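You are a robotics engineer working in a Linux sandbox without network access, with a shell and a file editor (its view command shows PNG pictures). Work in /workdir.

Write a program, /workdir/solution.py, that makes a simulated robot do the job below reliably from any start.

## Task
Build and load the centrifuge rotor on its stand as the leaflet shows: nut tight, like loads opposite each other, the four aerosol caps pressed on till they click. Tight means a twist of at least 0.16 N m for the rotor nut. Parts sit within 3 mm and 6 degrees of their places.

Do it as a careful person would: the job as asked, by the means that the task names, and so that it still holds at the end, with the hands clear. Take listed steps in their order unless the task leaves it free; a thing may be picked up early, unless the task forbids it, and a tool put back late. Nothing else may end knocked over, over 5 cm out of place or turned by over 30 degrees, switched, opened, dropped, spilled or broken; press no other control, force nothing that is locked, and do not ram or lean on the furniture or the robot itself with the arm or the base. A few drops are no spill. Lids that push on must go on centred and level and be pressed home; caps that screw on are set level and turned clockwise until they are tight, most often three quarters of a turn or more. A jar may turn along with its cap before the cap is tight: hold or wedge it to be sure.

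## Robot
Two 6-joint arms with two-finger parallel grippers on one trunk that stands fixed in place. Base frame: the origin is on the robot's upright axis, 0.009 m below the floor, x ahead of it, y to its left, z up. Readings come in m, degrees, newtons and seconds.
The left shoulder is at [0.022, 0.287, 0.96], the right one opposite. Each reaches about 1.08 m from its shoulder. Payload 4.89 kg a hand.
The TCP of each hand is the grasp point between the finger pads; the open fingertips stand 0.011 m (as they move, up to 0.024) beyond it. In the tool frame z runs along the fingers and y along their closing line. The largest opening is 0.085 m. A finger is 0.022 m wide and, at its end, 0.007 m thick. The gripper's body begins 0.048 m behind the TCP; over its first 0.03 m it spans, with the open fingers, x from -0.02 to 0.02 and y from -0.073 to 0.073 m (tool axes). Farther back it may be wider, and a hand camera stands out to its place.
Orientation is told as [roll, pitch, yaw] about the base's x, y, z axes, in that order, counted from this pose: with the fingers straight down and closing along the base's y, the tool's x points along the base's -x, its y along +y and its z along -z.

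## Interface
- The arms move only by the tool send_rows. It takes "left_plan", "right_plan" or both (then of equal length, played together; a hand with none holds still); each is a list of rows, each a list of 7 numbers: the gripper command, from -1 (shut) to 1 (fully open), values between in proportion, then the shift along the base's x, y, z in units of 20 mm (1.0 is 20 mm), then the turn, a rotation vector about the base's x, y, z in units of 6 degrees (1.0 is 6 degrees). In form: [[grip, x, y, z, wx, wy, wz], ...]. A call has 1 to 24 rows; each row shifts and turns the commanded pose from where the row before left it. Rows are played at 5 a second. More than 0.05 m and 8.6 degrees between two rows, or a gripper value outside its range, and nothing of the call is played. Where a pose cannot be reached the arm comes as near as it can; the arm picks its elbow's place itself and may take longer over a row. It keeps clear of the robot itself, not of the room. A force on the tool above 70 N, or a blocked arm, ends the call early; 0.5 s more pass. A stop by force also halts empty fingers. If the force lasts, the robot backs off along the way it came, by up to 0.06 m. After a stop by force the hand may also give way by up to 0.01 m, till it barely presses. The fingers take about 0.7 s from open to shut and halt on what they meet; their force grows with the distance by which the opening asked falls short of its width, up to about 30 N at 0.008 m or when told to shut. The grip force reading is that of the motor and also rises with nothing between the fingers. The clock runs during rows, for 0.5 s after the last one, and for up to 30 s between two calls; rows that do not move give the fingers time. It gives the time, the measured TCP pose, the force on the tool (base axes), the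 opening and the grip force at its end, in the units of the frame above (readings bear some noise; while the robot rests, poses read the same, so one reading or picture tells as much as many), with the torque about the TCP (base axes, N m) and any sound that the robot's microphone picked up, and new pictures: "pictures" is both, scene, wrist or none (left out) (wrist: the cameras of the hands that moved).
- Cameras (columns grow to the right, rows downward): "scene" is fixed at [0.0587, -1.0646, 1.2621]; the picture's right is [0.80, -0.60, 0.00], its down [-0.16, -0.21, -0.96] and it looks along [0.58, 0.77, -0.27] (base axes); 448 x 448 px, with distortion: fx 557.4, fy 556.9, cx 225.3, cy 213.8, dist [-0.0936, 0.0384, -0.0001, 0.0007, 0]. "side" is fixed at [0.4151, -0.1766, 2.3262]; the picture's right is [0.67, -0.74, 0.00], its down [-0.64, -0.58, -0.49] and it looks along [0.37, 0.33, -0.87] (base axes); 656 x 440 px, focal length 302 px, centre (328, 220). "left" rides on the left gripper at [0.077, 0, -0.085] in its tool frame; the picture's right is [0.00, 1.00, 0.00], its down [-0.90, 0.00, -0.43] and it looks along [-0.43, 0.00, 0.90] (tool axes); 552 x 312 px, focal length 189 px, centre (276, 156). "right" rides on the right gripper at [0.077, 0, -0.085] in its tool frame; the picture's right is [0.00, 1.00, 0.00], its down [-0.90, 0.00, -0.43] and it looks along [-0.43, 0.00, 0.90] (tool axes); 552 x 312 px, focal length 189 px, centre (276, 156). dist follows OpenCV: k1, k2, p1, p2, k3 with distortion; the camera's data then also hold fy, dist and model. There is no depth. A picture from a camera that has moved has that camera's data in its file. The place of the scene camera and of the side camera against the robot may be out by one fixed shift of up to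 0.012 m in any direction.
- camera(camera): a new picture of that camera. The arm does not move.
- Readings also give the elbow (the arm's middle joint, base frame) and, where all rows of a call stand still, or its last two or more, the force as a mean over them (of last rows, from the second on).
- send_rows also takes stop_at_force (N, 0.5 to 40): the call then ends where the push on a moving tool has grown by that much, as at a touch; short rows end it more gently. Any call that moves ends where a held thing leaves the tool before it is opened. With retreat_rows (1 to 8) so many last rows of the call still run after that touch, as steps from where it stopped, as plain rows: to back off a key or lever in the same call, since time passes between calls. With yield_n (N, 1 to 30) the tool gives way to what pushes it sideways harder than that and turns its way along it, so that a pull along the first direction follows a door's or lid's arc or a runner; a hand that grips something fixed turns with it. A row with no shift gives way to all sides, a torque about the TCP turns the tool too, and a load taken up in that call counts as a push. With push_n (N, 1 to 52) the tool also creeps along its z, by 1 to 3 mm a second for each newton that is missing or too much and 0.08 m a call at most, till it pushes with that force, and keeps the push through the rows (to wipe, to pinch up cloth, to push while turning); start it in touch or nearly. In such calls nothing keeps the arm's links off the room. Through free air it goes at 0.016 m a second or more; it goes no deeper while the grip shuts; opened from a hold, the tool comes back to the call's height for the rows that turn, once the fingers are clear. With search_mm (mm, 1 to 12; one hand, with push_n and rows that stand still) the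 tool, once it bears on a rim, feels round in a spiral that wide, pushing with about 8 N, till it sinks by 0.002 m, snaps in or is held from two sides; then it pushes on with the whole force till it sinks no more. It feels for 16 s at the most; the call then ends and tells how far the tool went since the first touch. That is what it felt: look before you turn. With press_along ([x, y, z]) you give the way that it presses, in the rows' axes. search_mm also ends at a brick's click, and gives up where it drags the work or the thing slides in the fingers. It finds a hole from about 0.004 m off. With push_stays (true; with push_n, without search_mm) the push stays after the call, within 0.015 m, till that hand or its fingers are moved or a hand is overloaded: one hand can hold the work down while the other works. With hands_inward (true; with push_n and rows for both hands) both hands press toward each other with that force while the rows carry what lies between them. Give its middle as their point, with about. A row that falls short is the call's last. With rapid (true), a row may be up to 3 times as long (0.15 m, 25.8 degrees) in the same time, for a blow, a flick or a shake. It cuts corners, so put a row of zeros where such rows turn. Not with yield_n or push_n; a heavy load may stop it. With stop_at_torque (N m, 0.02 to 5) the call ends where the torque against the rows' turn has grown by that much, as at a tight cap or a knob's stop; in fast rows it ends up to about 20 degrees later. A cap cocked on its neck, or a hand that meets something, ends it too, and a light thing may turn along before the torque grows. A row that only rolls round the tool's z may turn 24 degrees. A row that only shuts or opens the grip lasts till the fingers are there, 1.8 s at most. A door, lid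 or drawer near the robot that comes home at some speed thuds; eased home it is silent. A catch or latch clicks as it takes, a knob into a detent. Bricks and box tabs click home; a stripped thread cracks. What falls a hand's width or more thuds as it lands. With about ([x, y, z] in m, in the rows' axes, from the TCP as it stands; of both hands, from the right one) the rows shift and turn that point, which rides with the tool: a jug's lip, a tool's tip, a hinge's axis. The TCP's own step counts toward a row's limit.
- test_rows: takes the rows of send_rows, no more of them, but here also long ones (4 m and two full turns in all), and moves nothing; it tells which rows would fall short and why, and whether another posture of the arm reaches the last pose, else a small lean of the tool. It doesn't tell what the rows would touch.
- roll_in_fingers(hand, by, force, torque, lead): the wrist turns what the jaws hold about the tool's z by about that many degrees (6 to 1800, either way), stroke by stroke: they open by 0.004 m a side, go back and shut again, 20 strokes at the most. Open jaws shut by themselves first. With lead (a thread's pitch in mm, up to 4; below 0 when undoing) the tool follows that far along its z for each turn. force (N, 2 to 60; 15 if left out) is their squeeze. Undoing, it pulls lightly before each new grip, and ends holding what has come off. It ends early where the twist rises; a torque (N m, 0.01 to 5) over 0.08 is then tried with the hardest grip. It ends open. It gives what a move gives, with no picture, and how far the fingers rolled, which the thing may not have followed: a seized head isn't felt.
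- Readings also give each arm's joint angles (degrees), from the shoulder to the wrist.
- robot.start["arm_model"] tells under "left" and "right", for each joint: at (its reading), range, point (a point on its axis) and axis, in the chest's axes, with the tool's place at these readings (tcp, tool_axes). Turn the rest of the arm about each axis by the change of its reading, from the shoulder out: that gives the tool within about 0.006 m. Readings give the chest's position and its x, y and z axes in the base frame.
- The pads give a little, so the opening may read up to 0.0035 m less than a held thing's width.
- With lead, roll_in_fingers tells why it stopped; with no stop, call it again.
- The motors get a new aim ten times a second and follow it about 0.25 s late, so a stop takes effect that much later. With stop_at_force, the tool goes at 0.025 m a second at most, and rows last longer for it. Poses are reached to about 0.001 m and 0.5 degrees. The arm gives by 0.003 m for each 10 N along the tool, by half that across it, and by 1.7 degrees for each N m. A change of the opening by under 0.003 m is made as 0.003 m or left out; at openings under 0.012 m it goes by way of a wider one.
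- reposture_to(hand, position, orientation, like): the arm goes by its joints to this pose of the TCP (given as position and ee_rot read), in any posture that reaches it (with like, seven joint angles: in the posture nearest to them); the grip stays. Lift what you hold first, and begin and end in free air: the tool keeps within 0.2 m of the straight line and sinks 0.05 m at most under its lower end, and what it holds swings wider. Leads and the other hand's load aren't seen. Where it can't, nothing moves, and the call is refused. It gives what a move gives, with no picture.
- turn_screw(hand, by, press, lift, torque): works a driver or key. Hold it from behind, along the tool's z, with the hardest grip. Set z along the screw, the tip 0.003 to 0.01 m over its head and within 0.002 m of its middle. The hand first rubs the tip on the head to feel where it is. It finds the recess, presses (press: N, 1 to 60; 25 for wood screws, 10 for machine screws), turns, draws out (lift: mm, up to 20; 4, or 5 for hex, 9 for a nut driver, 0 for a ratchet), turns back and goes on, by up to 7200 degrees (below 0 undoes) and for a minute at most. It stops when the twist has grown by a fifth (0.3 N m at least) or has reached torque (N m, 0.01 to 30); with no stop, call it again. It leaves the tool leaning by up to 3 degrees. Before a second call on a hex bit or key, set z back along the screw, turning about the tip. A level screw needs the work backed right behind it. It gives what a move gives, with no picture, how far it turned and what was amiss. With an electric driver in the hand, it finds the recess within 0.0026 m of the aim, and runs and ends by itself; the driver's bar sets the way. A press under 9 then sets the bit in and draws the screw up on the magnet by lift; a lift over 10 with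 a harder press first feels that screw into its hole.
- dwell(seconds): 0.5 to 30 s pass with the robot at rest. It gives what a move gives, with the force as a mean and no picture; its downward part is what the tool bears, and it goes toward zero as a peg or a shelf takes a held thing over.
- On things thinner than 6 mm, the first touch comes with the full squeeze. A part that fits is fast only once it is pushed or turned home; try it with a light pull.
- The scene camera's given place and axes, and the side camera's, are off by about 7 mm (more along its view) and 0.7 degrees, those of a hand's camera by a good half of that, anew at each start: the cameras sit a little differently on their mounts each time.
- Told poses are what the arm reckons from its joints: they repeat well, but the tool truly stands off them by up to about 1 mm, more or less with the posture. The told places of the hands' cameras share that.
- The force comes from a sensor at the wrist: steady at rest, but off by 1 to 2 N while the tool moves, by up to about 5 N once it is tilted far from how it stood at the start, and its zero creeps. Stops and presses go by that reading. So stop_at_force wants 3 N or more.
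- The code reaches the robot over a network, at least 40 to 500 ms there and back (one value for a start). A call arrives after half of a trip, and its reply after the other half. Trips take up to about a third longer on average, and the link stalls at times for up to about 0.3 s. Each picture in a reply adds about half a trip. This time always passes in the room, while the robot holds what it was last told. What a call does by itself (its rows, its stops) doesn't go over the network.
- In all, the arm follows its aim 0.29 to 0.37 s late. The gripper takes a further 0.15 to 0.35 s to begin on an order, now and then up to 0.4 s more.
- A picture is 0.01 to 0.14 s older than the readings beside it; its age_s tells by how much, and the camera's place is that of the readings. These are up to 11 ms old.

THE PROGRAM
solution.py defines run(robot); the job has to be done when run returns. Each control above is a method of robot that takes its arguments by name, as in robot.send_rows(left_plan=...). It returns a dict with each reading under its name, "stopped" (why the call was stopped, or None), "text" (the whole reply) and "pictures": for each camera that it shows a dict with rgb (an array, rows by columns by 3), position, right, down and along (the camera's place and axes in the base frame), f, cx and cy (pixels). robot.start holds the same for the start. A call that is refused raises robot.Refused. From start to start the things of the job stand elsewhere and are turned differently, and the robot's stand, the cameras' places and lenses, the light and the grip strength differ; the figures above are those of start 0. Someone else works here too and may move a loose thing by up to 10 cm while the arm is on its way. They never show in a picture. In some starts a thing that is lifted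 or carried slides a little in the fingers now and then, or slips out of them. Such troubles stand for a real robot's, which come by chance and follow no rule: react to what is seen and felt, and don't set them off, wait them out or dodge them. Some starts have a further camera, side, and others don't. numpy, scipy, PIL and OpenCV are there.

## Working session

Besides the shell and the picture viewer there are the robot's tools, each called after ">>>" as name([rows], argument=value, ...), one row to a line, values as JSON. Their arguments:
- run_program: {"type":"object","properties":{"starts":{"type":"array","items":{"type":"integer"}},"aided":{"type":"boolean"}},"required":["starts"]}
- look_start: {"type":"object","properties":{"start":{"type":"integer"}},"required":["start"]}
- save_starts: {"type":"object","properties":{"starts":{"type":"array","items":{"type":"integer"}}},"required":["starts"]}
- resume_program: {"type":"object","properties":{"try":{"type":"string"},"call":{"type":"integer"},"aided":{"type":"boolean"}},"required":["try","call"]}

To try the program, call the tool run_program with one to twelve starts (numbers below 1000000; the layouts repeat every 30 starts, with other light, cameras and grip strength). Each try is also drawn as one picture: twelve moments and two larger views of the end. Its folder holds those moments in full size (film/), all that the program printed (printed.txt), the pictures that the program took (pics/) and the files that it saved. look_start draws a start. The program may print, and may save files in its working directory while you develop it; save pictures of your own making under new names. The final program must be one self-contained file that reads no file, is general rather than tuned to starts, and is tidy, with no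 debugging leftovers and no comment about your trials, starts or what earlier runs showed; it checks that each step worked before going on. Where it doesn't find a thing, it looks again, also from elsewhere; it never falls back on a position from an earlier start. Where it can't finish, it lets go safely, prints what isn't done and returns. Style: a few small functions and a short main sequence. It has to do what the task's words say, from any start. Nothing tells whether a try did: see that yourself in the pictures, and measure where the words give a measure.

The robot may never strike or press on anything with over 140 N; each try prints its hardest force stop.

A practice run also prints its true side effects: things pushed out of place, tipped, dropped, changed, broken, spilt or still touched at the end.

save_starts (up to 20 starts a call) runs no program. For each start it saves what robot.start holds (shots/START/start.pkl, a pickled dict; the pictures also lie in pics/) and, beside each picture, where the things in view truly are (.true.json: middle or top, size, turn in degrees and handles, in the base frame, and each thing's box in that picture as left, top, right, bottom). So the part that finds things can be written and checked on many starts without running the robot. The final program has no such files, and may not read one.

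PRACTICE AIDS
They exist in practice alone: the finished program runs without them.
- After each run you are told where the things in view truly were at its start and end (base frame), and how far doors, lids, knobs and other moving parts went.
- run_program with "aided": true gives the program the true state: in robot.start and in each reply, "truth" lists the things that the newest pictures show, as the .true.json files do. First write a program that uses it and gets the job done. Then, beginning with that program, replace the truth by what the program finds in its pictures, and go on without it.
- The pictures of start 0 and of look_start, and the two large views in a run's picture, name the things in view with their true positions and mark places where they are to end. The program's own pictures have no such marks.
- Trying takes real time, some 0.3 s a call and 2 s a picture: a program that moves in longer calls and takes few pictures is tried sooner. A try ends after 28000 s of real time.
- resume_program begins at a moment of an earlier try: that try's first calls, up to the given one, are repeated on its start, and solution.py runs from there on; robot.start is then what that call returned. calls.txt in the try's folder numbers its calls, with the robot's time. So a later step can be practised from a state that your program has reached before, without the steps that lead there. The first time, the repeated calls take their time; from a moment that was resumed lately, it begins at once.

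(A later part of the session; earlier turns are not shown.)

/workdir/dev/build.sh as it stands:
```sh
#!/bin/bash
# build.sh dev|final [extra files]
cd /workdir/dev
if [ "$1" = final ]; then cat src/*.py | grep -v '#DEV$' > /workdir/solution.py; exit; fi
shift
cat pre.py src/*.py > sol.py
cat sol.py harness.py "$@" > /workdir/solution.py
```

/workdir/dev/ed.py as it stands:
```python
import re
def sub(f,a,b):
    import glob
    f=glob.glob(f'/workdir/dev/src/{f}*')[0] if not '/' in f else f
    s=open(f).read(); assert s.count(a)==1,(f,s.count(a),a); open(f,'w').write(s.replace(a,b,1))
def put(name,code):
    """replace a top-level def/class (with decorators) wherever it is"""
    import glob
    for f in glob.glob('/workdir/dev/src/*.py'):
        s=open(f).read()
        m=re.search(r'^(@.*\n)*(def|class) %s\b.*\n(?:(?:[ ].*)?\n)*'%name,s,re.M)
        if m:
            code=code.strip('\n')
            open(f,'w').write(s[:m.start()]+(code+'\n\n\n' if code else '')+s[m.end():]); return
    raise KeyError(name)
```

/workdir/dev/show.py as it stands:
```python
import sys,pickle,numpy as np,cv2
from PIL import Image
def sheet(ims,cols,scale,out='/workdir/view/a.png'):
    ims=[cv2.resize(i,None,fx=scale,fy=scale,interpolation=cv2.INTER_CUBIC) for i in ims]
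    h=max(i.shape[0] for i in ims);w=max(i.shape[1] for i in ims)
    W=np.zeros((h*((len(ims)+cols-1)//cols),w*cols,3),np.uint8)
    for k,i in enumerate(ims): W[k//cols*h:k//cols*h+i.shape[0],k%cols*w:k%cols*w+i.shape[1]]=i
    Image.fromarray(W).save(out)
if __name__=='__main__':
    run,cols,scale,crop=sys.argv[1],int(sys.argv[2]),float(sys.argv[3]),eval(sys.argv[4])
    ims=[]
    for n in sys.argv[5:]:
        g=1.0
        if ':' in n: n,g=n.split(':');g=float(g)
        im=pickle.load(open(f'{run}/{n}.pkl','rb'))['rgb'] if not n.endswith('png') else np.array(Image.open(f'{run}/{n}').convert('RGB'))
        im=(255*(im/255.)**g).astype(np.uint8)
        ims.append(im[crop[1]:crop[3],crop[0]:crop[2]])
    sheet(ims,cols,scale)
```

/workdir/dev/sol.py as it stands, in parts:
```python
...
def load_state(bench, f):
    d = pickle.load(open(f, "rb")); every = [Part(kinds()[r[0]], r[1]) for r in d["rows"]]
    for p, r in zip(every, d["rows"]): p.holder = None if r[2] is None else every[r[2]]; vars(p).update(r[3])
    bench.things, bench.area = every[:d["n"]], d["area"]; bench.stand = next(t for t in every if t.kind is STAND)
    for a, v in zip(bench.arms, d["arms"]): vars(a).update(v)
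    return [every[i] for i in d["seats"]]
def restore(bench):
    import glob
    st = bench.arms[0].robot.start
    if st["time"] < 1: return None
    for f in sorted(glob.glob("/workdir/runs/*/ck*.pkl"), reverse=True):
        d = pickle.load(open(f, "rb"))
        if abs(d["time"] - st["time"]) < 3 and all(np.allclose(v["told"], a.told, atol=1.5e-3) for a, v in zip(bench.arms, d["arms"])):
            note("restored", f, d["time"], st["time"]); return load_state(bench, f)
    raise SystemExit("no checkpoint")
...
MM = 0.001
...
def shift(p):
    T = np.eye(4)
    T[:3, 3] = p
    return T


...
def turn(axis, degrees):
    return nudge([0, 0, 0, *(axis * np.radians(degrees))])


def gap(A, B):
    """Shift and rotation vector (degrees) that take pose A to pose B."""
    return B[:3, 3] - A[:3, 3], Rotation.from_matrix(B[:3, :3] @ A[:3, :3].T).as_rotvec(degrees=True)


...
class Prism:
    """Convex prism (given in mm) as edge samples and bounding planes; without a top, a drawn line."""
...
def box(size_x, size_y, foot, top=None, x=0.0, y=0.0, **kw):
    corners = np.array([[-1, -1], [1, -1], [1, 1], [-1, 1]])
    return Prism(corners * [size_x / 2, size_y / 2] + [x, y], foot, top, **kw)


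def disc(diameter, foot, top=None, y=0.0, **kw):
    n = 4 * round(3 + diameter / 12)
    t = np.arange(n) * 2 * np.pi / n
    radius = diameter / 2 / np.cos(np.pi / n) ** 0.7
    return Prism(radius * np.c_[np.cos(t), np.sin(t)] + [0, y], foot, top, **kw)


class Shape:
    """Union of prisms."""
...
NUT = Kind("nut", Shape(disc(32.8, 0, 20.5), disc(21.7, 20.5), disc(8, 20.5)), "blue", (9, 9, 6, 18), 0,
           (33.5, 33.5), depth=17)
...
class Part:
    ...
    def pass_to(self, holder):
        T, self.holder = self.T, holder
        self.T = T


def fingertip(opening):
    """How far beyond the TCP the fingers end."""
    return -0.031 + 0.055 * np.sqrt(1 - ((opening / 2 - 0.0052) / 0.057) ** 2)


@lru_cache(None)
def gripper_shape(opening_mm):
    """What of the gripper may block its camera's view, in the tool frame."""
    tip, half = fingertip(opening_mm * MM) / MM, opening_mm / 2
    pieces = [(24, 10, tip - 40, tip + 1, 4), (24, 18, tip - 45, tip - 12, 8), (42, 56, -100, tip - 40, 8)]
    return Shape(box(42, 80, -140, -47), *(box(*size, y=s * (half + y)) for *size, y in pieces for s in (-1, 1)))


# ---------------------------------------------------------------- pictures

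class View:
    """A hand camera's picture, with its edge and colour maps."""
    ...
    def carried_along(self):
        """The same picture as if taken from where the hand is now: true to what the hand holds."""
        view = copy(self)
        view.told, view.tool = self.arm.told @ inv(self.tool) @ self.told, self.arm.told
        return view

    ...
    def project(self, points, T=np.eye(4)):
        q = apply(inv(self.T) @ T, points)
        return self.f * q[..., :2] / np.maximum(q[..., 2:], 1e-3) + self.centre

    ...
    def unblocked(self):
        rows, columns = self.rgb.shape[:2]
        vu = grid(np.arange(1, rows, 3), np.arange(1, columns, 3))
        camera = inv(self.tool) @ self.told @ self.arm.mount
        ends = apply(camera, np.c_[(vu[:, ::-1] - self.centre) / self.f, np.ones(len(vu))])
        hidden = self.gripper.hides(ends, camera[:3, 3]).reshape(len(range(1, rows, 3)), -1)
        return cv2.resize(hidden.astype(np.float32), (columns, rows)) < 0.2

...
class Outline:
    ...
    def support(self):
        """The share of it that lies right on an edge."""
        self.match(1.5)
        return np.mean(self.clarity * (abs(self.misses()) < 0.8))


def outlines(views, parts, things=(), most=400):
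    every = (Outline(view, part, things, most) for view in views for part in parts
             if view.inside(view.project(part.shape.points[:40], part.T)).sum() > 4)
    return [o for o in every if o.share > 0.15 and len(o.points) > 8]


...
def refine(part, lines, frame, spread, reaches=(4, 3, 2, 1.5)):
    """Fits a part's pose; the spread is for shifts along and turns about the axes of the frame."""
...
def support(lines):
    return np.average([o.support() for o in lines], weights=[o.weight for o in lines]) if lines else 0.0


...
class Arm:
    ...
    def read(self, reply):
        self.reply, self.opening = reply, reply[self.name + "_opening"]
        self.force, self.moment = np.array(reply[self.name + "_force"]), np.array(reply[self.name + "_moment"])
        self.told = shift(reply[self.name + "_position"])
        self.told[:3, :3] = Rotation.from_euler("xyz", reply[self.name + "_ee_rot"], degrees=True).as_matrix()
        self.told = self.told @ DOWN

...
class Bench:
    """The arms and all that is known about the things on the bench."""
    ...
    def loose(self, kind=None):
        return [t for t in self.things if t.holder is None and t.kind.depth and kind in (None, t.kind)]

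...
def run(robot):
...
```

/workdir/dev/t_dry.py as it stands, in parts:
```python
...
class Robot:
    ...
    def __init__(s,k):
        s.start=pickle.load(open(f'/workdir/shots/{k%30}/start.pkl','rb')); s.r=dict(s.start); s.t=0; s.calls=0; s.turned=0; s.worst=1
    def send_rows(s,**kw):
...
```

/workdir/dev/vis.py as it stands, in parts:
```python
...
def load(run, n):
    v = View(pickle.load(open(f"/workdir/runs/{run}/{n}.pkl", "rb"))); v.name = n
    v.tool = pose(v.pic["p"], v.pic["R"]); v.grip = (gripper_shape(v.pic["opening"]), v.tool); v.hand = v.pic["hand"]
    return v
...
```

>>> run_program(starts=[0,1])

```text
start 0: the program ran to its end; ended at 145 s after 82 calls; force stops 0; side effects: sr nut on the floor; sr stand is still touched; picture: runs/009_start0/film.png
truly, at the start (base frame, m): rotor stand middle [0.849, -0.04, 0.804], turned -86.0 degrees; rotor cross middle [0.89, -0.305, 0.772], turned -100.0 degrees; rotor bucket middle [0.933, 0.159, 0.786], turned -90.0 degrees; yellow tube adapter middle [0.996, -0.015, 0.791], turned 29.0 degrees; short yellow sample tube middle [0.727, -0.243, 0.795], turned -86.0 degrees; short yellow sample tube middle [0.73, -0.281, 0.795], turned -86.0 degrees; rotor bucket middle [0.849, 0.154, 0.786], turned -155.0 degrees; red tube adapter middle [0.66, 0.097, 0.791], turned 141.0 degrees; long red sample tube middle [0.732, -0.319, 0.808], turned -86.0 degrees; rotor bucket middle [0.624, 0.341, 0.786], turned -109.0 degrees; yellow tube adapter middle [0.973, 0.318, 0.791], turned 17.0 degrees; short yellow sample tube middle [0.734, -0.357, 0.795], turned -86.0 degrees; short yellow sample tube middle [0.737, -0.395, 0.795], turned -86.0 degrees; rotor bucket middle [0.895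, 0.316, 0.786], turned -173.0 degrees; red tube adapter middle [0.775, 0.131, 0.791], turned -140.0 degrees; long red sample tube middle [0.739, -0.433, 0.808], turned -86.0 degrees
truly, at the end (base frame, m): rotor stand middle [0.849, -0.04, 0.804], turned -86.0 degrees; rotor cross middle [0.849, -0.04, 0.822], turned -88.0 degrees; rotor bucket middle [0.933, 0.159, 0.786], turned -90.0 degrees; yellow tube adapter middle [0.996, -0.015, 0.791], turned 29.0 degrees; short yellow sample tube middle [0.727, -0.243, 0.795], turned -86.0 degrees; short yellow sample tube middle [0.73, -0.281, 0.795], turned -86.0 degrees; rotor bucket middle [0.849, 0.154, 0.786], turned -155.0 degrees; red tube adapter middle [0.66, 0.097, 0.791], turned 141.0 degrees; long red sample tube middle [0.732, -0.319, 0.808], turned -86.0 degrees; rotor bucket middle [0.624, 0.341, 0.786], turned -109.0 degrees; yellow tube adapter middle [0.973, 0.318, 0.791], turned 17.0 degrees; short yellow sample tube middle [0.734, -0.357, 0.795], turned -86.0 degrees; short yellow sample tube middle [0.737, -0.395, 0.795], turned -86.0 degrees; rotor bucket middle [0.895, 0.316, 0.786], turned -173.0 degrees; red tube adapter middle [0.775, 0.131, 0.791], turned -140.0 degrees; long red sample tube middle [0.739, -0.433, 0.808], turned -86.0 degrees
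seat)
    ~~~~~~~^^^^^^^^^^^^^^^^^^^^^^^^
  File "solution.py", line 1306, in tighten
    grip(arm, NUT.widths[0])
    ~~~~^^^^^^^^^^^^^^^^^^^^
  File "solution.py", line 1123, in grip
    raise Trouble("the fingers didn't close on the part")
<run_path>.Trouble: the fingers didn't close on the part

start 1: the program ran to its end; ended at 128 s after 82 calls; force stops 0; side effects: sr nut is still touched; picture: runs/009_start1/film.png
truly, at the start (base frame, m): rotor stand middle [0.889, -0.026, 0.793], turned -89.0 degrees; rotor cross middle [0.912, -0.339, 0.761], turned -161.0 degrees; rotor bucket middle [0.923, 0.153, 0.775], turned -105.0 degrees; yellow tube adapter middle [0.694, 0.111, 0.779], turned 54.0 degrees; short yellow sample tube middle [0.758, -0.224, 0.784], turned -89.0 degrees; short yellow sample tube middle [0.759, -0.262, 0.784], turned -89.0 degrees; rotor bucket middle [0.975, 0.26, 0.775], turned -153.0 degrees; red tube adapter middle [0.736, -0.1, 0.779], turned 30.0 degrees; long red sample tube middle [0.76, -0.3, 0.796], turned -89.0 degrees; rotor bucket middle [0.675, 0.316, 0.775], turned 169.0 degrees; yellow tube adapter middle [0.898, 0.231, 0.779], turned -103.0 degrees; short yellow sample tube middle [0.76, -0.338, 0.784], turned -89.0 degrees; short yellow sample tube middle [0.761, -0.376, 0.784], turned -89.0 degrees; rotor bucket middle [0.853, 0.349, 0.775], turned -145.0 degrees; red tube adapter middle [1.03, 0.171, 0.779], turned -128.0 degrees; long red sample tube middle [0.762, -0.414, 0.796], turned -89.0 degrees
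truly, at the end (base frame, m): rotor stand middle [0.889, -0.026, 0.793], turned -89.0 degrees; rotor cross middle [0.889, -0.026, 0.81], turned -179.0 degrees; rotor bucket middle [0.923, 0.153, 0.775], turned -105.0 degrees; yellow tube adapter middle [0.694, 0.111, 0.779], turned 54.0 degrees; short yellow sample tube middle [0.758, -0.224, 0.784], turned -89.0 degrees; short yellow sample tube middle [0.759, -0.262, 0.784], turned -89.0 degrees; rotor bucket middle [0.975, 0.26, 0.775], turned -153.0 degrees; red tube adapter middle [0.736, -0.1, 0.779], turned 30.0 degrees; long red sample tube middle [0.76, -0.3, 0.796], turned -89.0 degrees; rotor bucket middle [0.675, 0.316, 0.775], turned 169.0 degrees; yellow tube adapter middle [0.898, 0.231, 0.779], turned -103.0 degrees; short yellow sample tube middle [0.76, -0.338, 0.784], turned -89.0 degrees; short yellow sample tube middle [0.761, -0.376, 0.784], turned -89.0 degrees; rotor bucket middle [0.853, 0.349, 0.775], turned -145.0 degrees; red tube adapter middle [1.03, 0.171, 0.779], turned -128.0 degrees; long red sample tube middle [0.762, -0.414, 0.796], turned -89.0 degrees
367, in run
    install(bench, seat)
    ~~~~~~~^^^^^^^^^^^^^
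  File "solution.py", line 1267, in install
    bring(bench, move, seat)
    ~~~~~^^^^^^^^^^^^^^^^^^^
  File "solution.py", line 1236, in bring
    raise Trouble(f"the {kind.name} doesn't go in")
<run_path>.Trouble: the nut doesn't go in
```

```bash
cd /workdir/runs; sed -n '/calibrated/,/Traceback/p' 009_start0/log.txt | cut -c1-330; sed -n '/checkpoint call .* nut/,/Traceback/p' 009_start1/log.txt | grep -v '#' | cut -c1-250 | head -24
```

```text
48s cpu7 calibrated 0.872 [1.9 1.5 6.3] [ -0.1  -0.6 749.1] [ 3.4 -0.6 -5.6] [  0.1   0.6 749.5] []
58s cpu7   #31 r9  [856.7 -27.5 882.7] [-0.1, -37.3, 56.0] F [0.1, 0.8, 0.8] M [-0.14, 0.05, -0.07] o 0.0853 0  right joints allow a turn about the tool's z of: [210.0, -130.0]
60s cpu7   #33 r8  [863.4 -39.8 883. ] [0.2, -37.3, -4.4] F [0.2, 2.3, -0.8] M [-0.21, -0.02, -0.24] o 0.0853 0  right joints allow a turn about the tool's z of: [150.0, -190.0]
60s cpu8 drive [(2, 0.64), (7, 0.58), (9, 0.54), (16, 0.52), (20, 0.52), (31, 0.46), (36, 0.45), (40, 0.45), (47, 0.44), (53, 0.49), (61, 0.44), (66, 0.47), (76, 0.5), (80, 0.51), (87, 0.56)]
60s cpu8 [1] drive [849.5 -39.    0. ] 2.12
60s cpu8 == checkpoint call 34 cross
60s cpu8 plan cross 3.36 right (np.float64(0.035), 10) [ 890.3 -304.5    0. ] [849.5 -39.   50. ] True
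64s cpu8   #35 r11  [ 908.5 -302.4  853.5] [0.1, -10.1, 5.1] F [0.2, 1.1, 0.3] M [-0.16, 0.06, -0.02] o 0.0463 0.1  right joints allow a turn about the tool's z of: [180.0, -160.0]
64s cpu8 [2] pick cross [0.5 0.2 0. ] [ 0.   0.  19.9] 0.753
66s cpu8   #37 r1  [ 888.2 -304.4  835. ] [0.2, -10.1, 5.1] F [0.2, 0.3, 0.2] M [-0.03, 0.09, -0.02] o 0.0463 0  right joints allow a turn about the tool's z of: [180.0, -160.0]
68s cpu8   #38 r1 {'stop_at_force': 4} [ 888.4 -303.9  800.1] [0.1, -10.1, 5.1] F [0.2, 0.8, 0.2] M [-0.09, 0.03, 0.0] o 0.0463 0.1  right joints allow a turn about the tool's z of: [180.0, -160.0]
70s cpu8   #39 r1  [ 888.4 -304.   800.2] [0.1, -10.0, 5.1] F [-0.3, 1.0, 0.2] M [0.13, 0.07, 0.09] o 0.0348 29.4  right joints allow a turn about the tool's z of: [180.0, -160.0]
74s cpu8   #40 r16  [831.5  13.1 924.7] [0.0, -9.9, 17.3] F [-0.3, 0.3, -5.3] M [-0.04, -0.02, -0.04] o 0.0348 30.5  right joints allow a turn about the tool's z of: [170.0, -170.0]
76s cpu8   #42 r2  [847.6 -39.2 924.7] [0.0, -9.9, 17.3] F [-0.2, 0.8, -5.3] M [-0.09, -0.03, -0.03] o 0.0348 30  right joints allow a turn about the tool's z of: [170.0, -170.0]
76s cpu8 hold 0.676 [-0.1  0.7 -0.1] [0.0, 0.1, -0.1] 0.7 [ 0.1  0.7 -0.6] [0.1, -0.1, -0.1]
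76s cpu8 [3] held
76s cpu8 [4] target stand [-0.2 -0.3  0. ] [0.0, 0.0, 0.0] 0.731
81s cpu8   #44 r14 {'stop_at_force': 4} [847.9 -40.1 849.8] [0.0, -9.9, 17.3] F [-1.1, 0.6, -2.9] M [-0.11, 0.01, -0.03] o 0.0348 29.5  right joints allow a turn about the tool's z of: [170.0, -170.0]
81s cpu8 lowered [ 0.5 -0.  -0.3] [-0.2, 0.2, 0.2] [-1.1  0.6 -2.9]
83s cpu8   #45 r1  [847.7 -39.8 849.1] [0.1, -10.0, 17.1] F [0.0, 0.8, 0.4] M [-0.1, 0.02, -0.02] o 0.0455 0.1  right joints allow a turn about the tool's z of: [170.0, -170.0]
84s cpu8   #46 r3  [856.8 -37.2 896.4] [0.1, -10.0, 17.1] F [0.0, 0.6, -0.6] M [-0.08, -0.03, -0.04] o 0.0455 0  right joints allow a turn about the tool's z of: [170.0, -170.0]
84s cpu8 [5] target stand [ 0.5 -0.3  0. ] [0.0, 0.0, 0.0] 0.715
84s cpu8 [6] seated cross 0.747
84s cpu8 == checkpoint call 47 nut
84s cpu8 plan nut 3.64 right (np.float64(0.0335), 10) [694.   10.8   0. ] [849.8 -39.5  96. ] True
88s cpu8   #48 r10  [702.7  27.  830.6] [0.3, -10.0, 60.3] F [-0.6, 0.4, 1.0] M [-0.06, -0.05, -0.01] o 0.0455 0  right joints allow a turn about the tool's z of: [210.0, -130.0]
88s cpu9 [7] pick nut [-0.3 -0.4  0. ] [0. 0. 0.] 0.678
90s cpu9   #50 r3  [692.5   8.9 813. ] [0.2, -10.1, 60.3] F [-0.5, 0.5, 0.4] M [-0.08, -0.07, -0.03] o 0.0455 0.1  right joints allow a turn about the tool's z of: [210.0, -130.0]
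92s cpu9   #51 r1 {'stop_at_force': 4} [692.7   8.9 776.9] [0.2, -10.0, 60.3] F [-0.2, 0.5, 0.7] M [-0.08, -0.01, -0.01] o 0.0455 0.1  right joints allow a turn about the tool's z of: [210.0, -130.0]
94s cpu9   #52 r1  [692.9   8.7 777.1] [0.0, -10.0, 60.3] F [-0.6, 0.3, 0.1] M [-0.04, -0.06, -0.01] o 0.0328 30.1  right joints allow a turn about the tool's z of: [210.0, -130.0]
97s cpu9   #53 r11  [831.7  13.2 901.8] [0.0, -10.0, 16.8] F [-0.3, 1.1, -0.6] M [-0.15, -0.04, -0.05] o 0.0328 29.8  right joints allow a turn about the tool's z of: [170.0, -170.0]
99s cpu9   #55 r4  [847.4 -39.5 901.7] [0.0, -10.0, 16.9] F [0.0, 0.9, -0.3] M [-0.12, 0.01, -0.04] o 0.0328 30.1  right joints allow a turn about the tool's z of: [170.0, -170.0]
99s cpu9 hold 0.447 [-0.1  0.3 -0. ] [0.0, -0.0, -0.0] 0.483 [-10.2   0.3  11.9] [-0.0, 9.6, -0.0]
99s cpu9 [8] held
99s cpu9 [9] target stand [-0.3  0.2  0. ] [0.0, 0.0, 0.0] 0.741
102s cpu9   #57 r13 {'stop_at_force': 4} [847.4 -39.5 885.7] [0.0, -9.9, 16.9] F [-0.7, 0.3, -0.1] M [-0.07, -0.01, 0.0] o 0.0328 29.9 STOP stopped in row 7 (right hand): the force on the tool changed by as much as was asked; the commanded pose now lies on the row's line, as far along as the tool got right joints allow a turn ab
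102s cpu9 lowered [ 0.   0.3 12.6] [-0.0, 0.1, 0.0] [-700.  300. -100.]
104s cpu9   #58 r5  [831.7  12.9 901.5] [0.0, -10.0, 16.9] F [-0.1, 0.6, 0.0] M [-0.1, 0.0, -0.01] o 0.0328 30.1  right joints allow a turn about the tool's z of: [170.0, -170.0]
106s cpu9   #60 r4  [847.  -40.  901.5] [0.0, -10.0, 16.9] F [-0.3, 0.7, -0.3] M [-0.09, -0.03, -0.01] o 0.0328 30  right joints allow a turn about the tool's z of: [170.0, -170.0]
106s cpu9 hold 0.502 [-0.2 -0.2 -0. ] [-0.0, 0.4, 0.0] 0.445 [-11.7   0.5  14.5] [-0.0, 12.2, -0.0]
106s cpu9 [10] held
106s cpu9 [11] target stand [0. 0. 0.] [0.0, 0.0, 0.0] 0.707
110s cpu9   #62 r13 {'stop_at_force': 4} [846.6 -40.3 880.8] [-0.1, -10.6, 17.0] F [0.5, 1.1, 0.8] M [-0.09, 0.06, -0.02] o 0.0328 29.6 STOP stopped in row 11 (right hand): the force on the tool changed by as much as was asked; the commanded pose now lies on the row's line, as far along as the tool got right joints allow a turn 
110s cpu9 lowered [-0.4 -0.6  7.8] [-0.1, -0.2, 0.1] [ 500. 1100.  800.]
112s cpu9   #63 r7 {'stop_at_force': 8} [846.6 -40.3 880.8] [-0.2, -10.7, 17.0] F [0.6, 0.8, 0.7] M [-0.12, 0.06, 0.01] o 0.0328 30.1 STOP stopped in row 6 (right hand): the force on the tool changed by as much as was asked; the commanded pose now lies on the row's line, as far along as the tool got right joints allow a turn abo
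112s cpu9 lowered [-0.3 -0.6  7.8] [-0.1, -0.3, 0.1] [600. 800. 700.]
112s cpu9   #64 r1  [847.2 -39.6 884.8] [-0.2, -10.6, 16.9] F [-0.5, -0.3, -0.8] M [-0.15, 0.1, -0.04] o 0.0328 29.8  right joints allow a turn about the tool's z of: [170.0, -170.0]
114s cpu9   #65 r5  [831.3  13.2 901.3] [0.2, -10.3, 16.9] F [0.1, 0.7, -0.7] M [-0.08, 0.05, -0.02] o 0.0328 29.9  right joints allow a turn about the tool's z of: [170.0, -180.0]
116s cpu9   #67 r4  [847.2 -39.7 901.1] [0.2, -10.3, 16.9] F [-0.1, 0.6, -0.1] M [-0.07, 0.0, -0.02] o 0.0328 28.9  right joints allow a turn about the tool's z of: [170.0, -170.0]
116s cpu10 hold 0.375 [-0.3  0.1 -0. ] [0.0, 0.1, -0.0] 0.574 [-11.7  -0.   13.9] [0.0, 12.0, -0.0]
116s cpu10 [12] held
116s cpu10 [13] target stand [0.2 0.  0. ] [0.0, 0.0, 0.0] 0.718
121s cpu10   #69 r13 {'stop_at_force': 4} [831.6 -45.1 884.6] [0.2, -22.2, 16.9] F [0.5, 1.3, 0.7] M [-0.15, 0.11, -0.08] o 0.0328 29.9 STOP stopped in row 13 (right hand): the force on the tool changed by as much as was asked; the commanded pose now lies on the row's line, as far along as the tool got right joints allow a turn 
121s cpu10 lowered [-0.1  0.   3.9] [0.1, 0.3, 0.1] [ 500. 1300.  700.]
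123s cpu10   #70 r5 {'stop_at_force': 8} [831.5 -45.1 884.6] [0.1, -22.5, 16.9] F [0.6, 1.4, 0.1] M [-0.17, 0.07, -0.08] o 0.0328 29.7 STOP stopped in row 5 (right hand): the force on the tool changed by as much as was asked; the commanded pose now lies on the row's line, as far along as the tool got right joints allow a turn ab
123s cpu10 lowered [0. 0. 4.] [0.1, -0.0, 0.1] [ 600. 1400.  100.]
124s cpu10   #71 r1  [831.4 -44.9 888.1] [0.1, -22.4, 16.9] F [0.2, 1.5, -0.9] M [-0.17, 0.04, -0.08] o 0.0328 29.1  right joints allow a turn about the tool's z of: [170.0, -170.0]
126s cpu10   #72 r5  [813.7   7.6 909.1] [0.2, -22.5, 16.9] F [-0.4, 1.2, 0.1] M [-0.13, -0.01, -0.1] o 0.0328 29.7  right joints allow a turn about the tool's z of: [170.0, -180.0]
128s cpu10   #74 r4  [829.9 -45.9 909.3] [-0.1, -22.6, 16.6] F [0.7, 1.6, -0.3] M [-0.18, 0.11, -0.09] o 0.0328 29.6  right joints allow a turn about the tool's z of: [170.0, -170.0]
128s cpu10 hold 0.562 [-0.1 -0.1 -0. ] [0.0, -0.3, -0.0] 0 [-12.  -0.   0.] [-0.0, -24.0, -0.0]
128s cpu10 [14] held
128s cpu10 [15] target stand [0.1 0.2 0. ] [0.0, 0.0, 0.0] 0.706
132s cpu10   #76 r13 {'stop_at_force': 4} [827.3 -44.7 879.5] [-0.1, -22.5, 16.6] F [0.0, 1.1, -0.7] M [-0.12, 0.0, -0.06] o 0.0328 29.7  right joints allow a turn about the tool's z of: [170.0, -170.0]
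132s cpu10 lowered [ 0. -0. -1.] [-0.0, -0.4, -0.3] [   0. 1100. -700.]
132s cpu10 stroke 42 right 336
134s cpu10   #77 r1  [827.5 -44.6 879.5] [-0.5, -22.1, 16.7] F [0.4, 1.4, -0.3] M [-0.16, 0.05, -0.06] o 0.0439 0  right joints allow a turn about the tool's z of: [170.0, -170.0]
135s cpu10   #78 r3  [836.  -41.9 928.4] [-0.5, -22.1, 16.7] F [-0.4, 1.5, -0.5] M [-0.18, -0.06, -0.09] o 0.0439 0  right joints allow a turn about the tool's z of: [170.0, -170.0] heard: thud, thud
141s cpu10   #80 r21  [850.4 -38.1 903.6] [-0.1, 0.2, 178.3] F [0.0, 0.6, -0.1] M [-0.07, -0.01, 0.0] o 0.0439 0.1  right joints allow a turn about the tool's z of: [330.0, -10.0]
143s cpu10   #81 r1 {'stop_at_force': 4} [850.1 -38.3 872.9] [-0.1, 0.2, 178.1] F [-0.4, 0.1, 0.2] M [0.0, -0.02, 0.01] o 0.0439 0  right joints allow a turn about the tool's z of: [330.0, -10.0]
144s cpu10   #82 r1  [850.2 -39.5 873. ] [0.0, 0.2, 178.1] F [-1.4, -3.4, 0.2] M [0.05, 0.0, 0.01] o 0.0075 30.5  right joints allow a turn about the tool's z of: [330.0, -10.0]
144s cpu10 Traceback (most recent call last):
80s cpu8 == checkpoint call 47 nut
80s cpu8 plan nut 3.79 right (np.float64(0.0335), 10) [ 814.6 -196.9    0. ] [889.6 -26.3  96. ] True
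84s cpu8 [7] pick nut [-0.4  0.7  0. ] [0. 0. 0.] 0.652
94s cpu9 hold 0.396 [-0.2 -0.1 -0. ] [0.0, -0.1, -0.0] 0.566 [-4.7 -0.1  3.6] [-0.0, -9.1, 0.0]
94s cpu9 [8] held
94s cpu9 [9] target stand [-0.1 -0.3  0. ] [0.0, 0.0, -0.0] 0.718
97s cpu9 lowered [-0.6 -0.1 11.5] [0.4, 0.0, -0.0] [900. 400. 700.]
101s cpu9 hold 0.521 [ 0.  -0.1 -0. ] [-0.0, -0.2, 0.0] 0.405 [-11.4   0.2  12.5] [-0.0, 21.9, 0.0]
101s cpu9 [10] held
101s cpu9 [11] target stand [-0.2 -0.1  0. ] [0.0, 0.0, -0.0] 0.712
104s cpu9 lowered [-0.1 -0.1 11.2] [-0.1, -0.2, 0.1] [  0.   0. 200.]
108s cpu10 hold 0.486 [-0.1 -0.  -0. ] [0.0, -0.1, -0.0] 0.43 [-10.5   0.7  10.7] [-0.0, 21.4, -0.0]
108s cpu10 [12] held
108s cpu10 [13] target stand [0.  0.2 0. ] [0.0, 0.0, -0.0] 0.705
111s cpu10 lowered [-0.4 -0.6 11. ] [-0.1, -0.1, -0.0] [200. 700. 700.]
114s cpu10 hold 0.493 [ 0.1 -0.2  0. ] [0.0, -0.3, 0.0] 0.455 [-11.9  -0.   13.2] [-0.0, 24.2, 0.0]
114s cpu10 [14] held
114s cpu10 [15] target stand [ 0.1 -0.1  0. ] [0.0, 0.0, -0.0] 0.706
118s cpu10 lowered [-0.7 -0.3 11.8] [0.1, -0.1, -0.0] [400. 200. 800.]
121s cpu10 hold 0.556 [ 0.1 -0.  -0. ] [0.0, -0.2, 0.0] 0.458 [-11.4  -0.2  12.7] [0.0, 24.1, 0.0]
121s cpu10 [16] held
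121s cpu10 [17] target stand [ 0.1 -0.2  0. ] [0.0, 0.0, -0.0] 0.713
123s cpu10 lowered [-4.3 -2.1 28.9] [0.1, -0.2, -0.0] [ 200.    0. -400.]
126s cpu11 hold 0.519 [ 0.   0.4 -0. ] [-0.0, -0.0, -0.0] 0.454 [-11.    0.4  11.9] [-0.0, 24.2, -0.0]
```

```bash
cd /workdir/dev; cat > v.py <<'E'
import sys,numpy as np,cv2,glob
from show import sheet
# v.py cols scale crop run:snap ...
cols,scale,crop=int(sys.argv[1]),float(sys.argv[2]),eval(sys.argv[3]); ims=[]
for a in sys.argv[4:]:
    if ':' in a: run,a=a.split(':'); d=glob.glob(f'/workdir/runs/{run.replace("_","_start")}*'); d=min(d,key=len)
    if a.isdigit(): im=cv2.imread(f'{d}/snap{int(a):03d}.jpg')[...,::-1]; parts=[im[i:i+624] for i in range(0,len(im),624)]
    else: parts=[cv2.resize(cv2.imread(sorted(glob.glob(f'{d}/{a}'))[0])[...,::-1],None,fx=2,fy=2,interpolation=cv2.INTER_CUBIC)]
    ims+=[p[crop[1]:crop[3],crop[0]:crop[2]] if crop else p for p in parts]
sheet(ims,cols,scale)
E
python v.py 3 1.2 "(340,180,780,560)" 009_0:3 8 12 1 009_1:8; ls ../runs/009_start0/pics | tail -4; ls ../runs/009_start0/film
```

```text
094_right.json
094_right.png
099_right.json
099_right.png
00_0s.png
01_13s.png
02_27s.png
03_39s.png
04_58s.png
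05_70s.png
06_81s.png
07_94s.png
08_106s.png
09_121s.png
10_135s.png
11_145s.png
```

View /workdir/view/a.png

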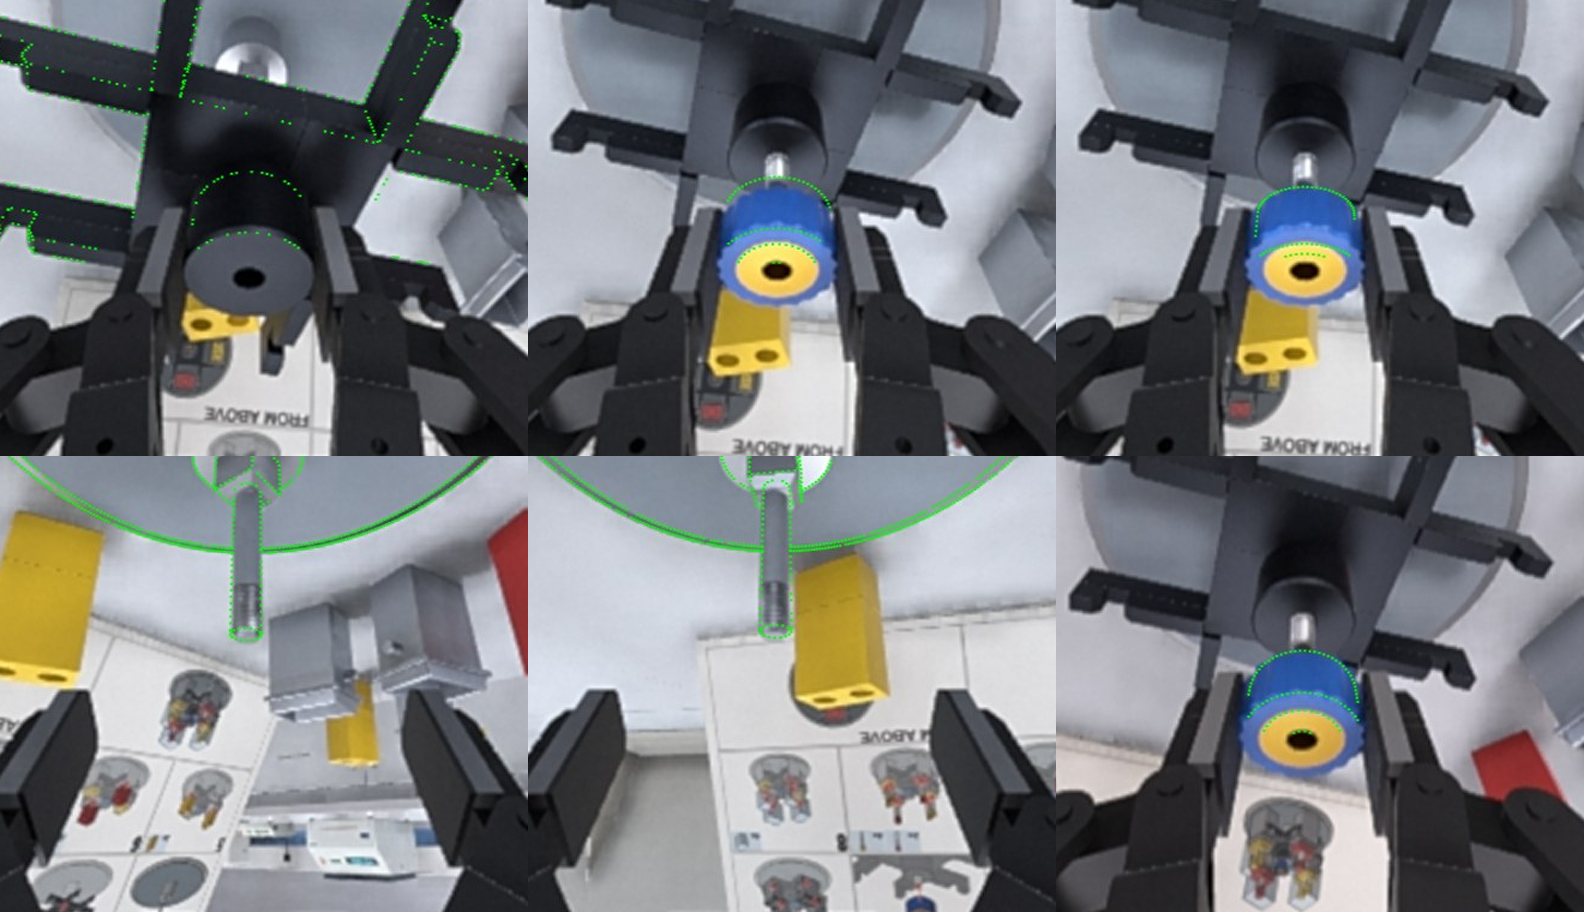

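```bash
cd /workdir/dev; python - <<'E'
from ed import *
put('gripper_shape','''
@lru_cache(None)
def gripper_shape(opening_mm):
    """What of the gripper may block its camera's view, in the tool frame."""
    tip, half = fingertip(opening_mm * MM) / MM, opening_mm / 2
    finger = [(half, tip - 45), (half + 20, tip - 45), (half + 16, tip - 14), (half + 9, tip + 1), (half, tip + 1)]
    links = [(10, -100), (60, -100), (half + 36, tip - 42), (half + 4, tip - 39), (10, -62)]
    return Shape(box(42, 80, -140, -47), *(Prism(outline, -width, width, at=turn(Z, side) @ turn(X, 90))
                                           for outline, width in ((finger, 12), (links, 20)) for side in (90, -90)))
''')
E
./build.sh dev; cat > lv.py <<'E'
from t_find import *
import re,os
class RB:
    def __init__(s,k): s.start=pickle.load(open(f'/workdir/shots/{k%30}/start.pkl','rb'))
def rundir(run): return min(glob.glob(f'/workdir/runs/{run.replace("_","_start")}*'),key=len)
def state(run,call):
    d=rundir(run); b=Bench(RB(int(run.split('_')[1]))); f=[f for f in sorted(glob.glob(d+'/ck*.pkl')) if int(f[-8:-4])<=call][-1]
    return b,load_state(b,f)
def view_at(run,b,call):
    """the picture taken by camera call number `call`"""
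    d=rundir(run); L=[re.search(r'#(\d+) ([lr])\d+ .*?\[([-\d. ]+)\] (\[.*?\]) F .* o ([\d.e-]+)',l) for l in open(d+'/log.txt')]; L=[m for m in L if m]
    prev=[m for m in L if int(m[1])<call]; n=call-1-len(prev)
    f=[f for f in sorted(glob.glob(d+'/pics/*.png')) if not os.path.basename(f).startswith('000')][n]; j=json.load(open(f[:-3]+'json'))
    h='left' if 'left' in f else 'right'; m=[m for m in prev if m[2]==h[0]][-1]; a=b.arms[h=='right']
    a.read({h+'_opening':float(m[5]),h+'_force':[0]*3,h+'_moment':[0]*3,h+'_position':np.array(m[3].split(),float)/1000,h+'_ee_rot':eval(m[4]),'text':''})
    j['rgb']=cv2.imread(f)[...,::-1].copy(); return View(a,j)
E
cat ../runs/009_start0/pics/099_right.json | tr -d ' \n'; cat > t8.py <<'E'
from lv import *
b,seats=state('009_0',50); ims=[]
vs=[view_at('009_0',b,c) for c in (32,49,56)]
a=b.arms[1]
for n in ('shut',):
    pic=pickle.load(open(f'/workdir/runs/005_start0/{n}.pkl','rb')); a.opening=pic['opening']; a.told=shift(pic['p']); a.told[:3,:3]=pic['R']; vs.append(View(a,pic))
for v in vs:
    im=cv2.resize((255*(v.rgb/255)**.6).astype(np.uint8),None,fx=1.5,fy=1.5); m=cv2.resize(v.unblocked.astype(np.uint8),None,fx=1.5,fy=1.5)
    im[cv2.morphologyEx(m,cv2.MORPH_GRADIENT,np.ones((2,2)))>0]=(255,0,0); ims.append(im)
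for n in ('005_start0/nut2','004_start0/nut1'):
    pic=pickle.load(open(f'/workdir/runs/{n}.pkl','rb')); v=View(a,pic); u,w=v.project(np.array([.694,.0108,.01])).astype(int)
    ims.append(cv2.resize(v.rgb[max(w-40,0):w+40,u-60:u+60],None,fx=5.8,fy=5.8,interpolation=cv2.INTER_CUBIC))
sheet(ims,2,1)
E
python t8.py
```

```text
{"position":[0.7379,-0.0714,0.9781],"right":[-0.2856,0.9583,-0.0075],"down":[0.6441,0.1978,0.7389],"along":[0.7096,0.2062,-0.6738],"f":189.3,"cx":276.0,"cy":156.0,"age_s":0.048}
```

View /workdir/view/a.png

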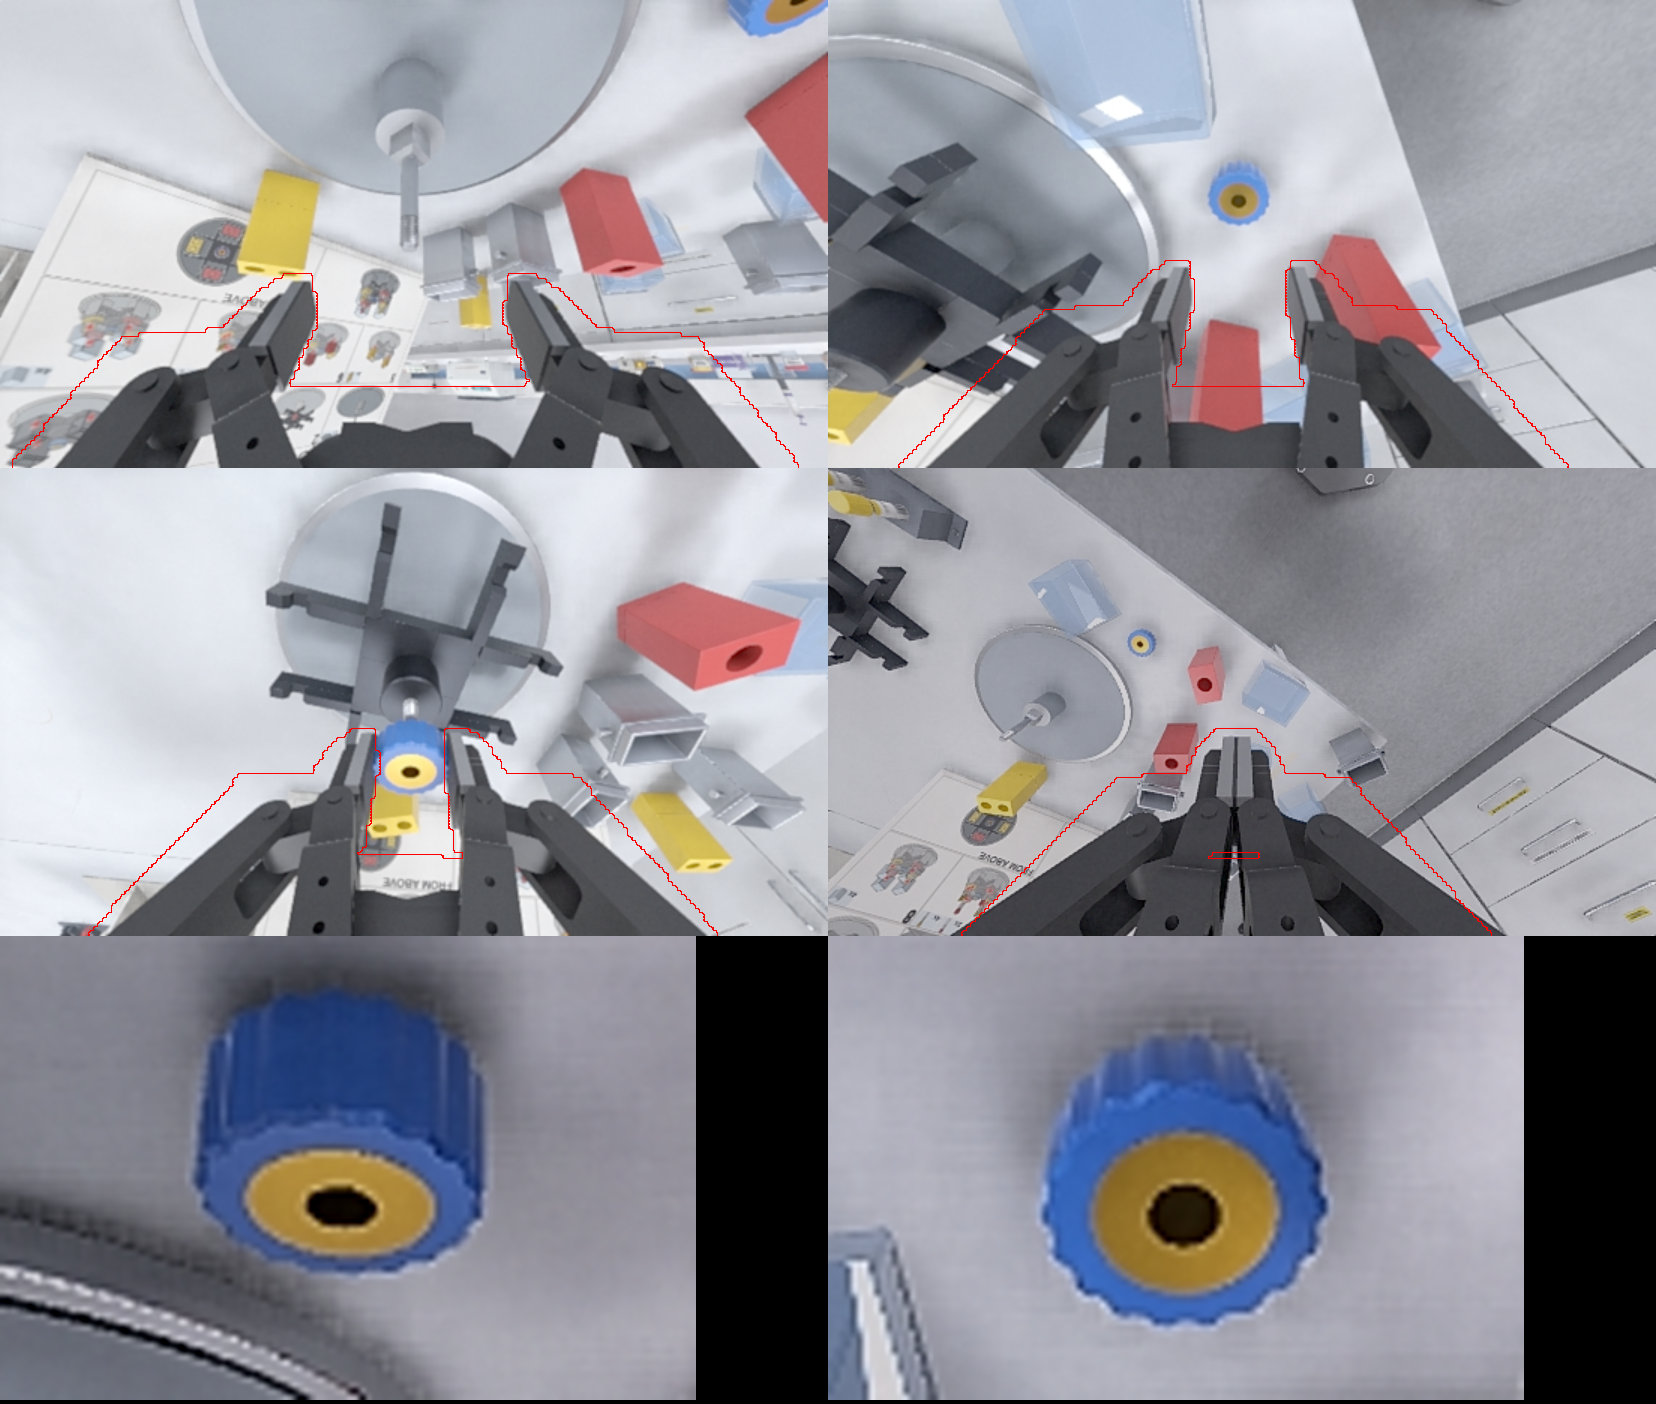

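```bash
cd /workdir/dev; python - <<'E'
from ed import *
sub('2_','(half + 36, tip - 42), (half + 4, tip - 39)','(half + 32, tip - 46), (half + 4, tip - 44)')
sub('3_','''        view.told, view.tool = self.arm.told @ inv(self.tool) @ self.told, self.arm.told
''','''        view.told, view.unblocked = self.arm.told @ inv(self.tool) @ self.told, np.ones(self.rgb.shape[:2], bool)
''')
E
./build.sh dev; cat > t8.py <<'E'
from lv import *
for run in ('009_0','009_1'):
  for foot in (0,2,3,4,5):
   out=[]
   for top in (19.5,20,20.5,21):
    b,seats=state(run,50); a=b.arms[1]; nut=b.loose(NUT)[0]
    nut.shape=Shape(disc(32.8,foot,top),disc(21.7,top),disc(8,top))
    v=view_at(run,b,49); refine(nut,outlines([v],[nut]),nut.T,(.002,.002,0,0,0,0))
    L=[l for l in open(rundir(run)+'/log.txt') if '#52 ' in l][0]; m=re.search(r'\[([-\d. ]+)\] (\[.*?\]) F',L)
    a.read({'right_opening':.033,'right_force':[0]*3,'right_moment':[0]*3,'right_position':np.array(m[1].split(),float)/1000,'right_ee_rot':eval(m[2])}); nut.pass_to(a)
    vs=[view_at(run,b,c) for c in (54,56)]; vs=[v.carried_along() for v in vs]; T=nut.T
    refine(nut,outlines(vs,[nut]),shift(nut.middle),(.003,.003,.003,0,0,0)); out.append('%.2f %s'%(support(outlines(vs,[nut])),(gap(T,nut.T)[0]*1000).round(1)))
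   print(run,foot,*out,sep=' | ')
E
python t8.py
```

```text
009_0 | 0 | 0.66 [ 1.5  0.6 -1.4] | 0.62 [ 2.1  0.7 -2. ] | 0.62 [ 2.6  0.8 -2.5] | 0.61 [ 2.9  0.9 -2.9]
009_0 | 2 | 0.70 [ 2.2  0.7 -2. ] | 0.66 [ 3.   0.9 -2.6] | 0.60 [ 2.7  0.8 -2.6] | 0.66 [ 2.2  0.8 -2.5]
009_0 | 3 | 0.75 [ 1.2  0.5 -1.3] | 0.71 [ 2.   0.7 -2.1] | 0.70 [ 2.9  0.9 -2.8] | 0.65 [ 3.4  1.1 -3.4]
009_0 | 4 | 0.70 [-0.   0.1 -0.5] | 0.77 [ 0.8  0.4 -1.3] | 0.77 [ 1.7  0.6 -2.1] | 0.73 [ 2.6  0.9 -2.9]
009_0 | 5 | 0.64 [-0.7 -0.1  0.1] | 0.67 [-0.3  0.  -0.5] | 0.71 [ 0.3  0.2 -1.3] | 0.76 [ 1.2  0.5 -2.1]
009_1 | 0 | 0.55 [0.5 0.2 0.3] | 0.57 [ 1.5  0.3 -0.6] | 0.56 [ 2.   0.5 -1.2] | 0.57 [ 2.6  0.7 -1.9]
009_1 | 2 | 0.65 [ 2.5  1.  -1.1] | 0.63 [ 3.1  1.  -1.7] | 0.52 [ 0.7  0.2 -0.4] | 0.53 [ 0.3  0.2 -0.4]
009_1 | 3 | 0.67 [ 1.6  0.7 -0.4] | 0.66 [ 2.4  0.9 -1.2] | 0.64 [ 3.   1.  -1.9] | 0.61 [ 3.4  1.1 -2.6]
009_1 | 4 | 0.64 [-0.2  0.2  0.7] | 0.68 [ 0.9  0.5 -0.3] | 0.66 [ 1.9  0.7 -1.2] | 0.66 [ 2.8  0.9 -2.1]
009_1 | 5 | 0.60 [-0.9  0.   1.4] | 0.64 [-0.5  0.1  0.7] | 0.65 [ 0.   0.3 -0. ] | 0.67 [ 1.2  0.5 -1.1]
```

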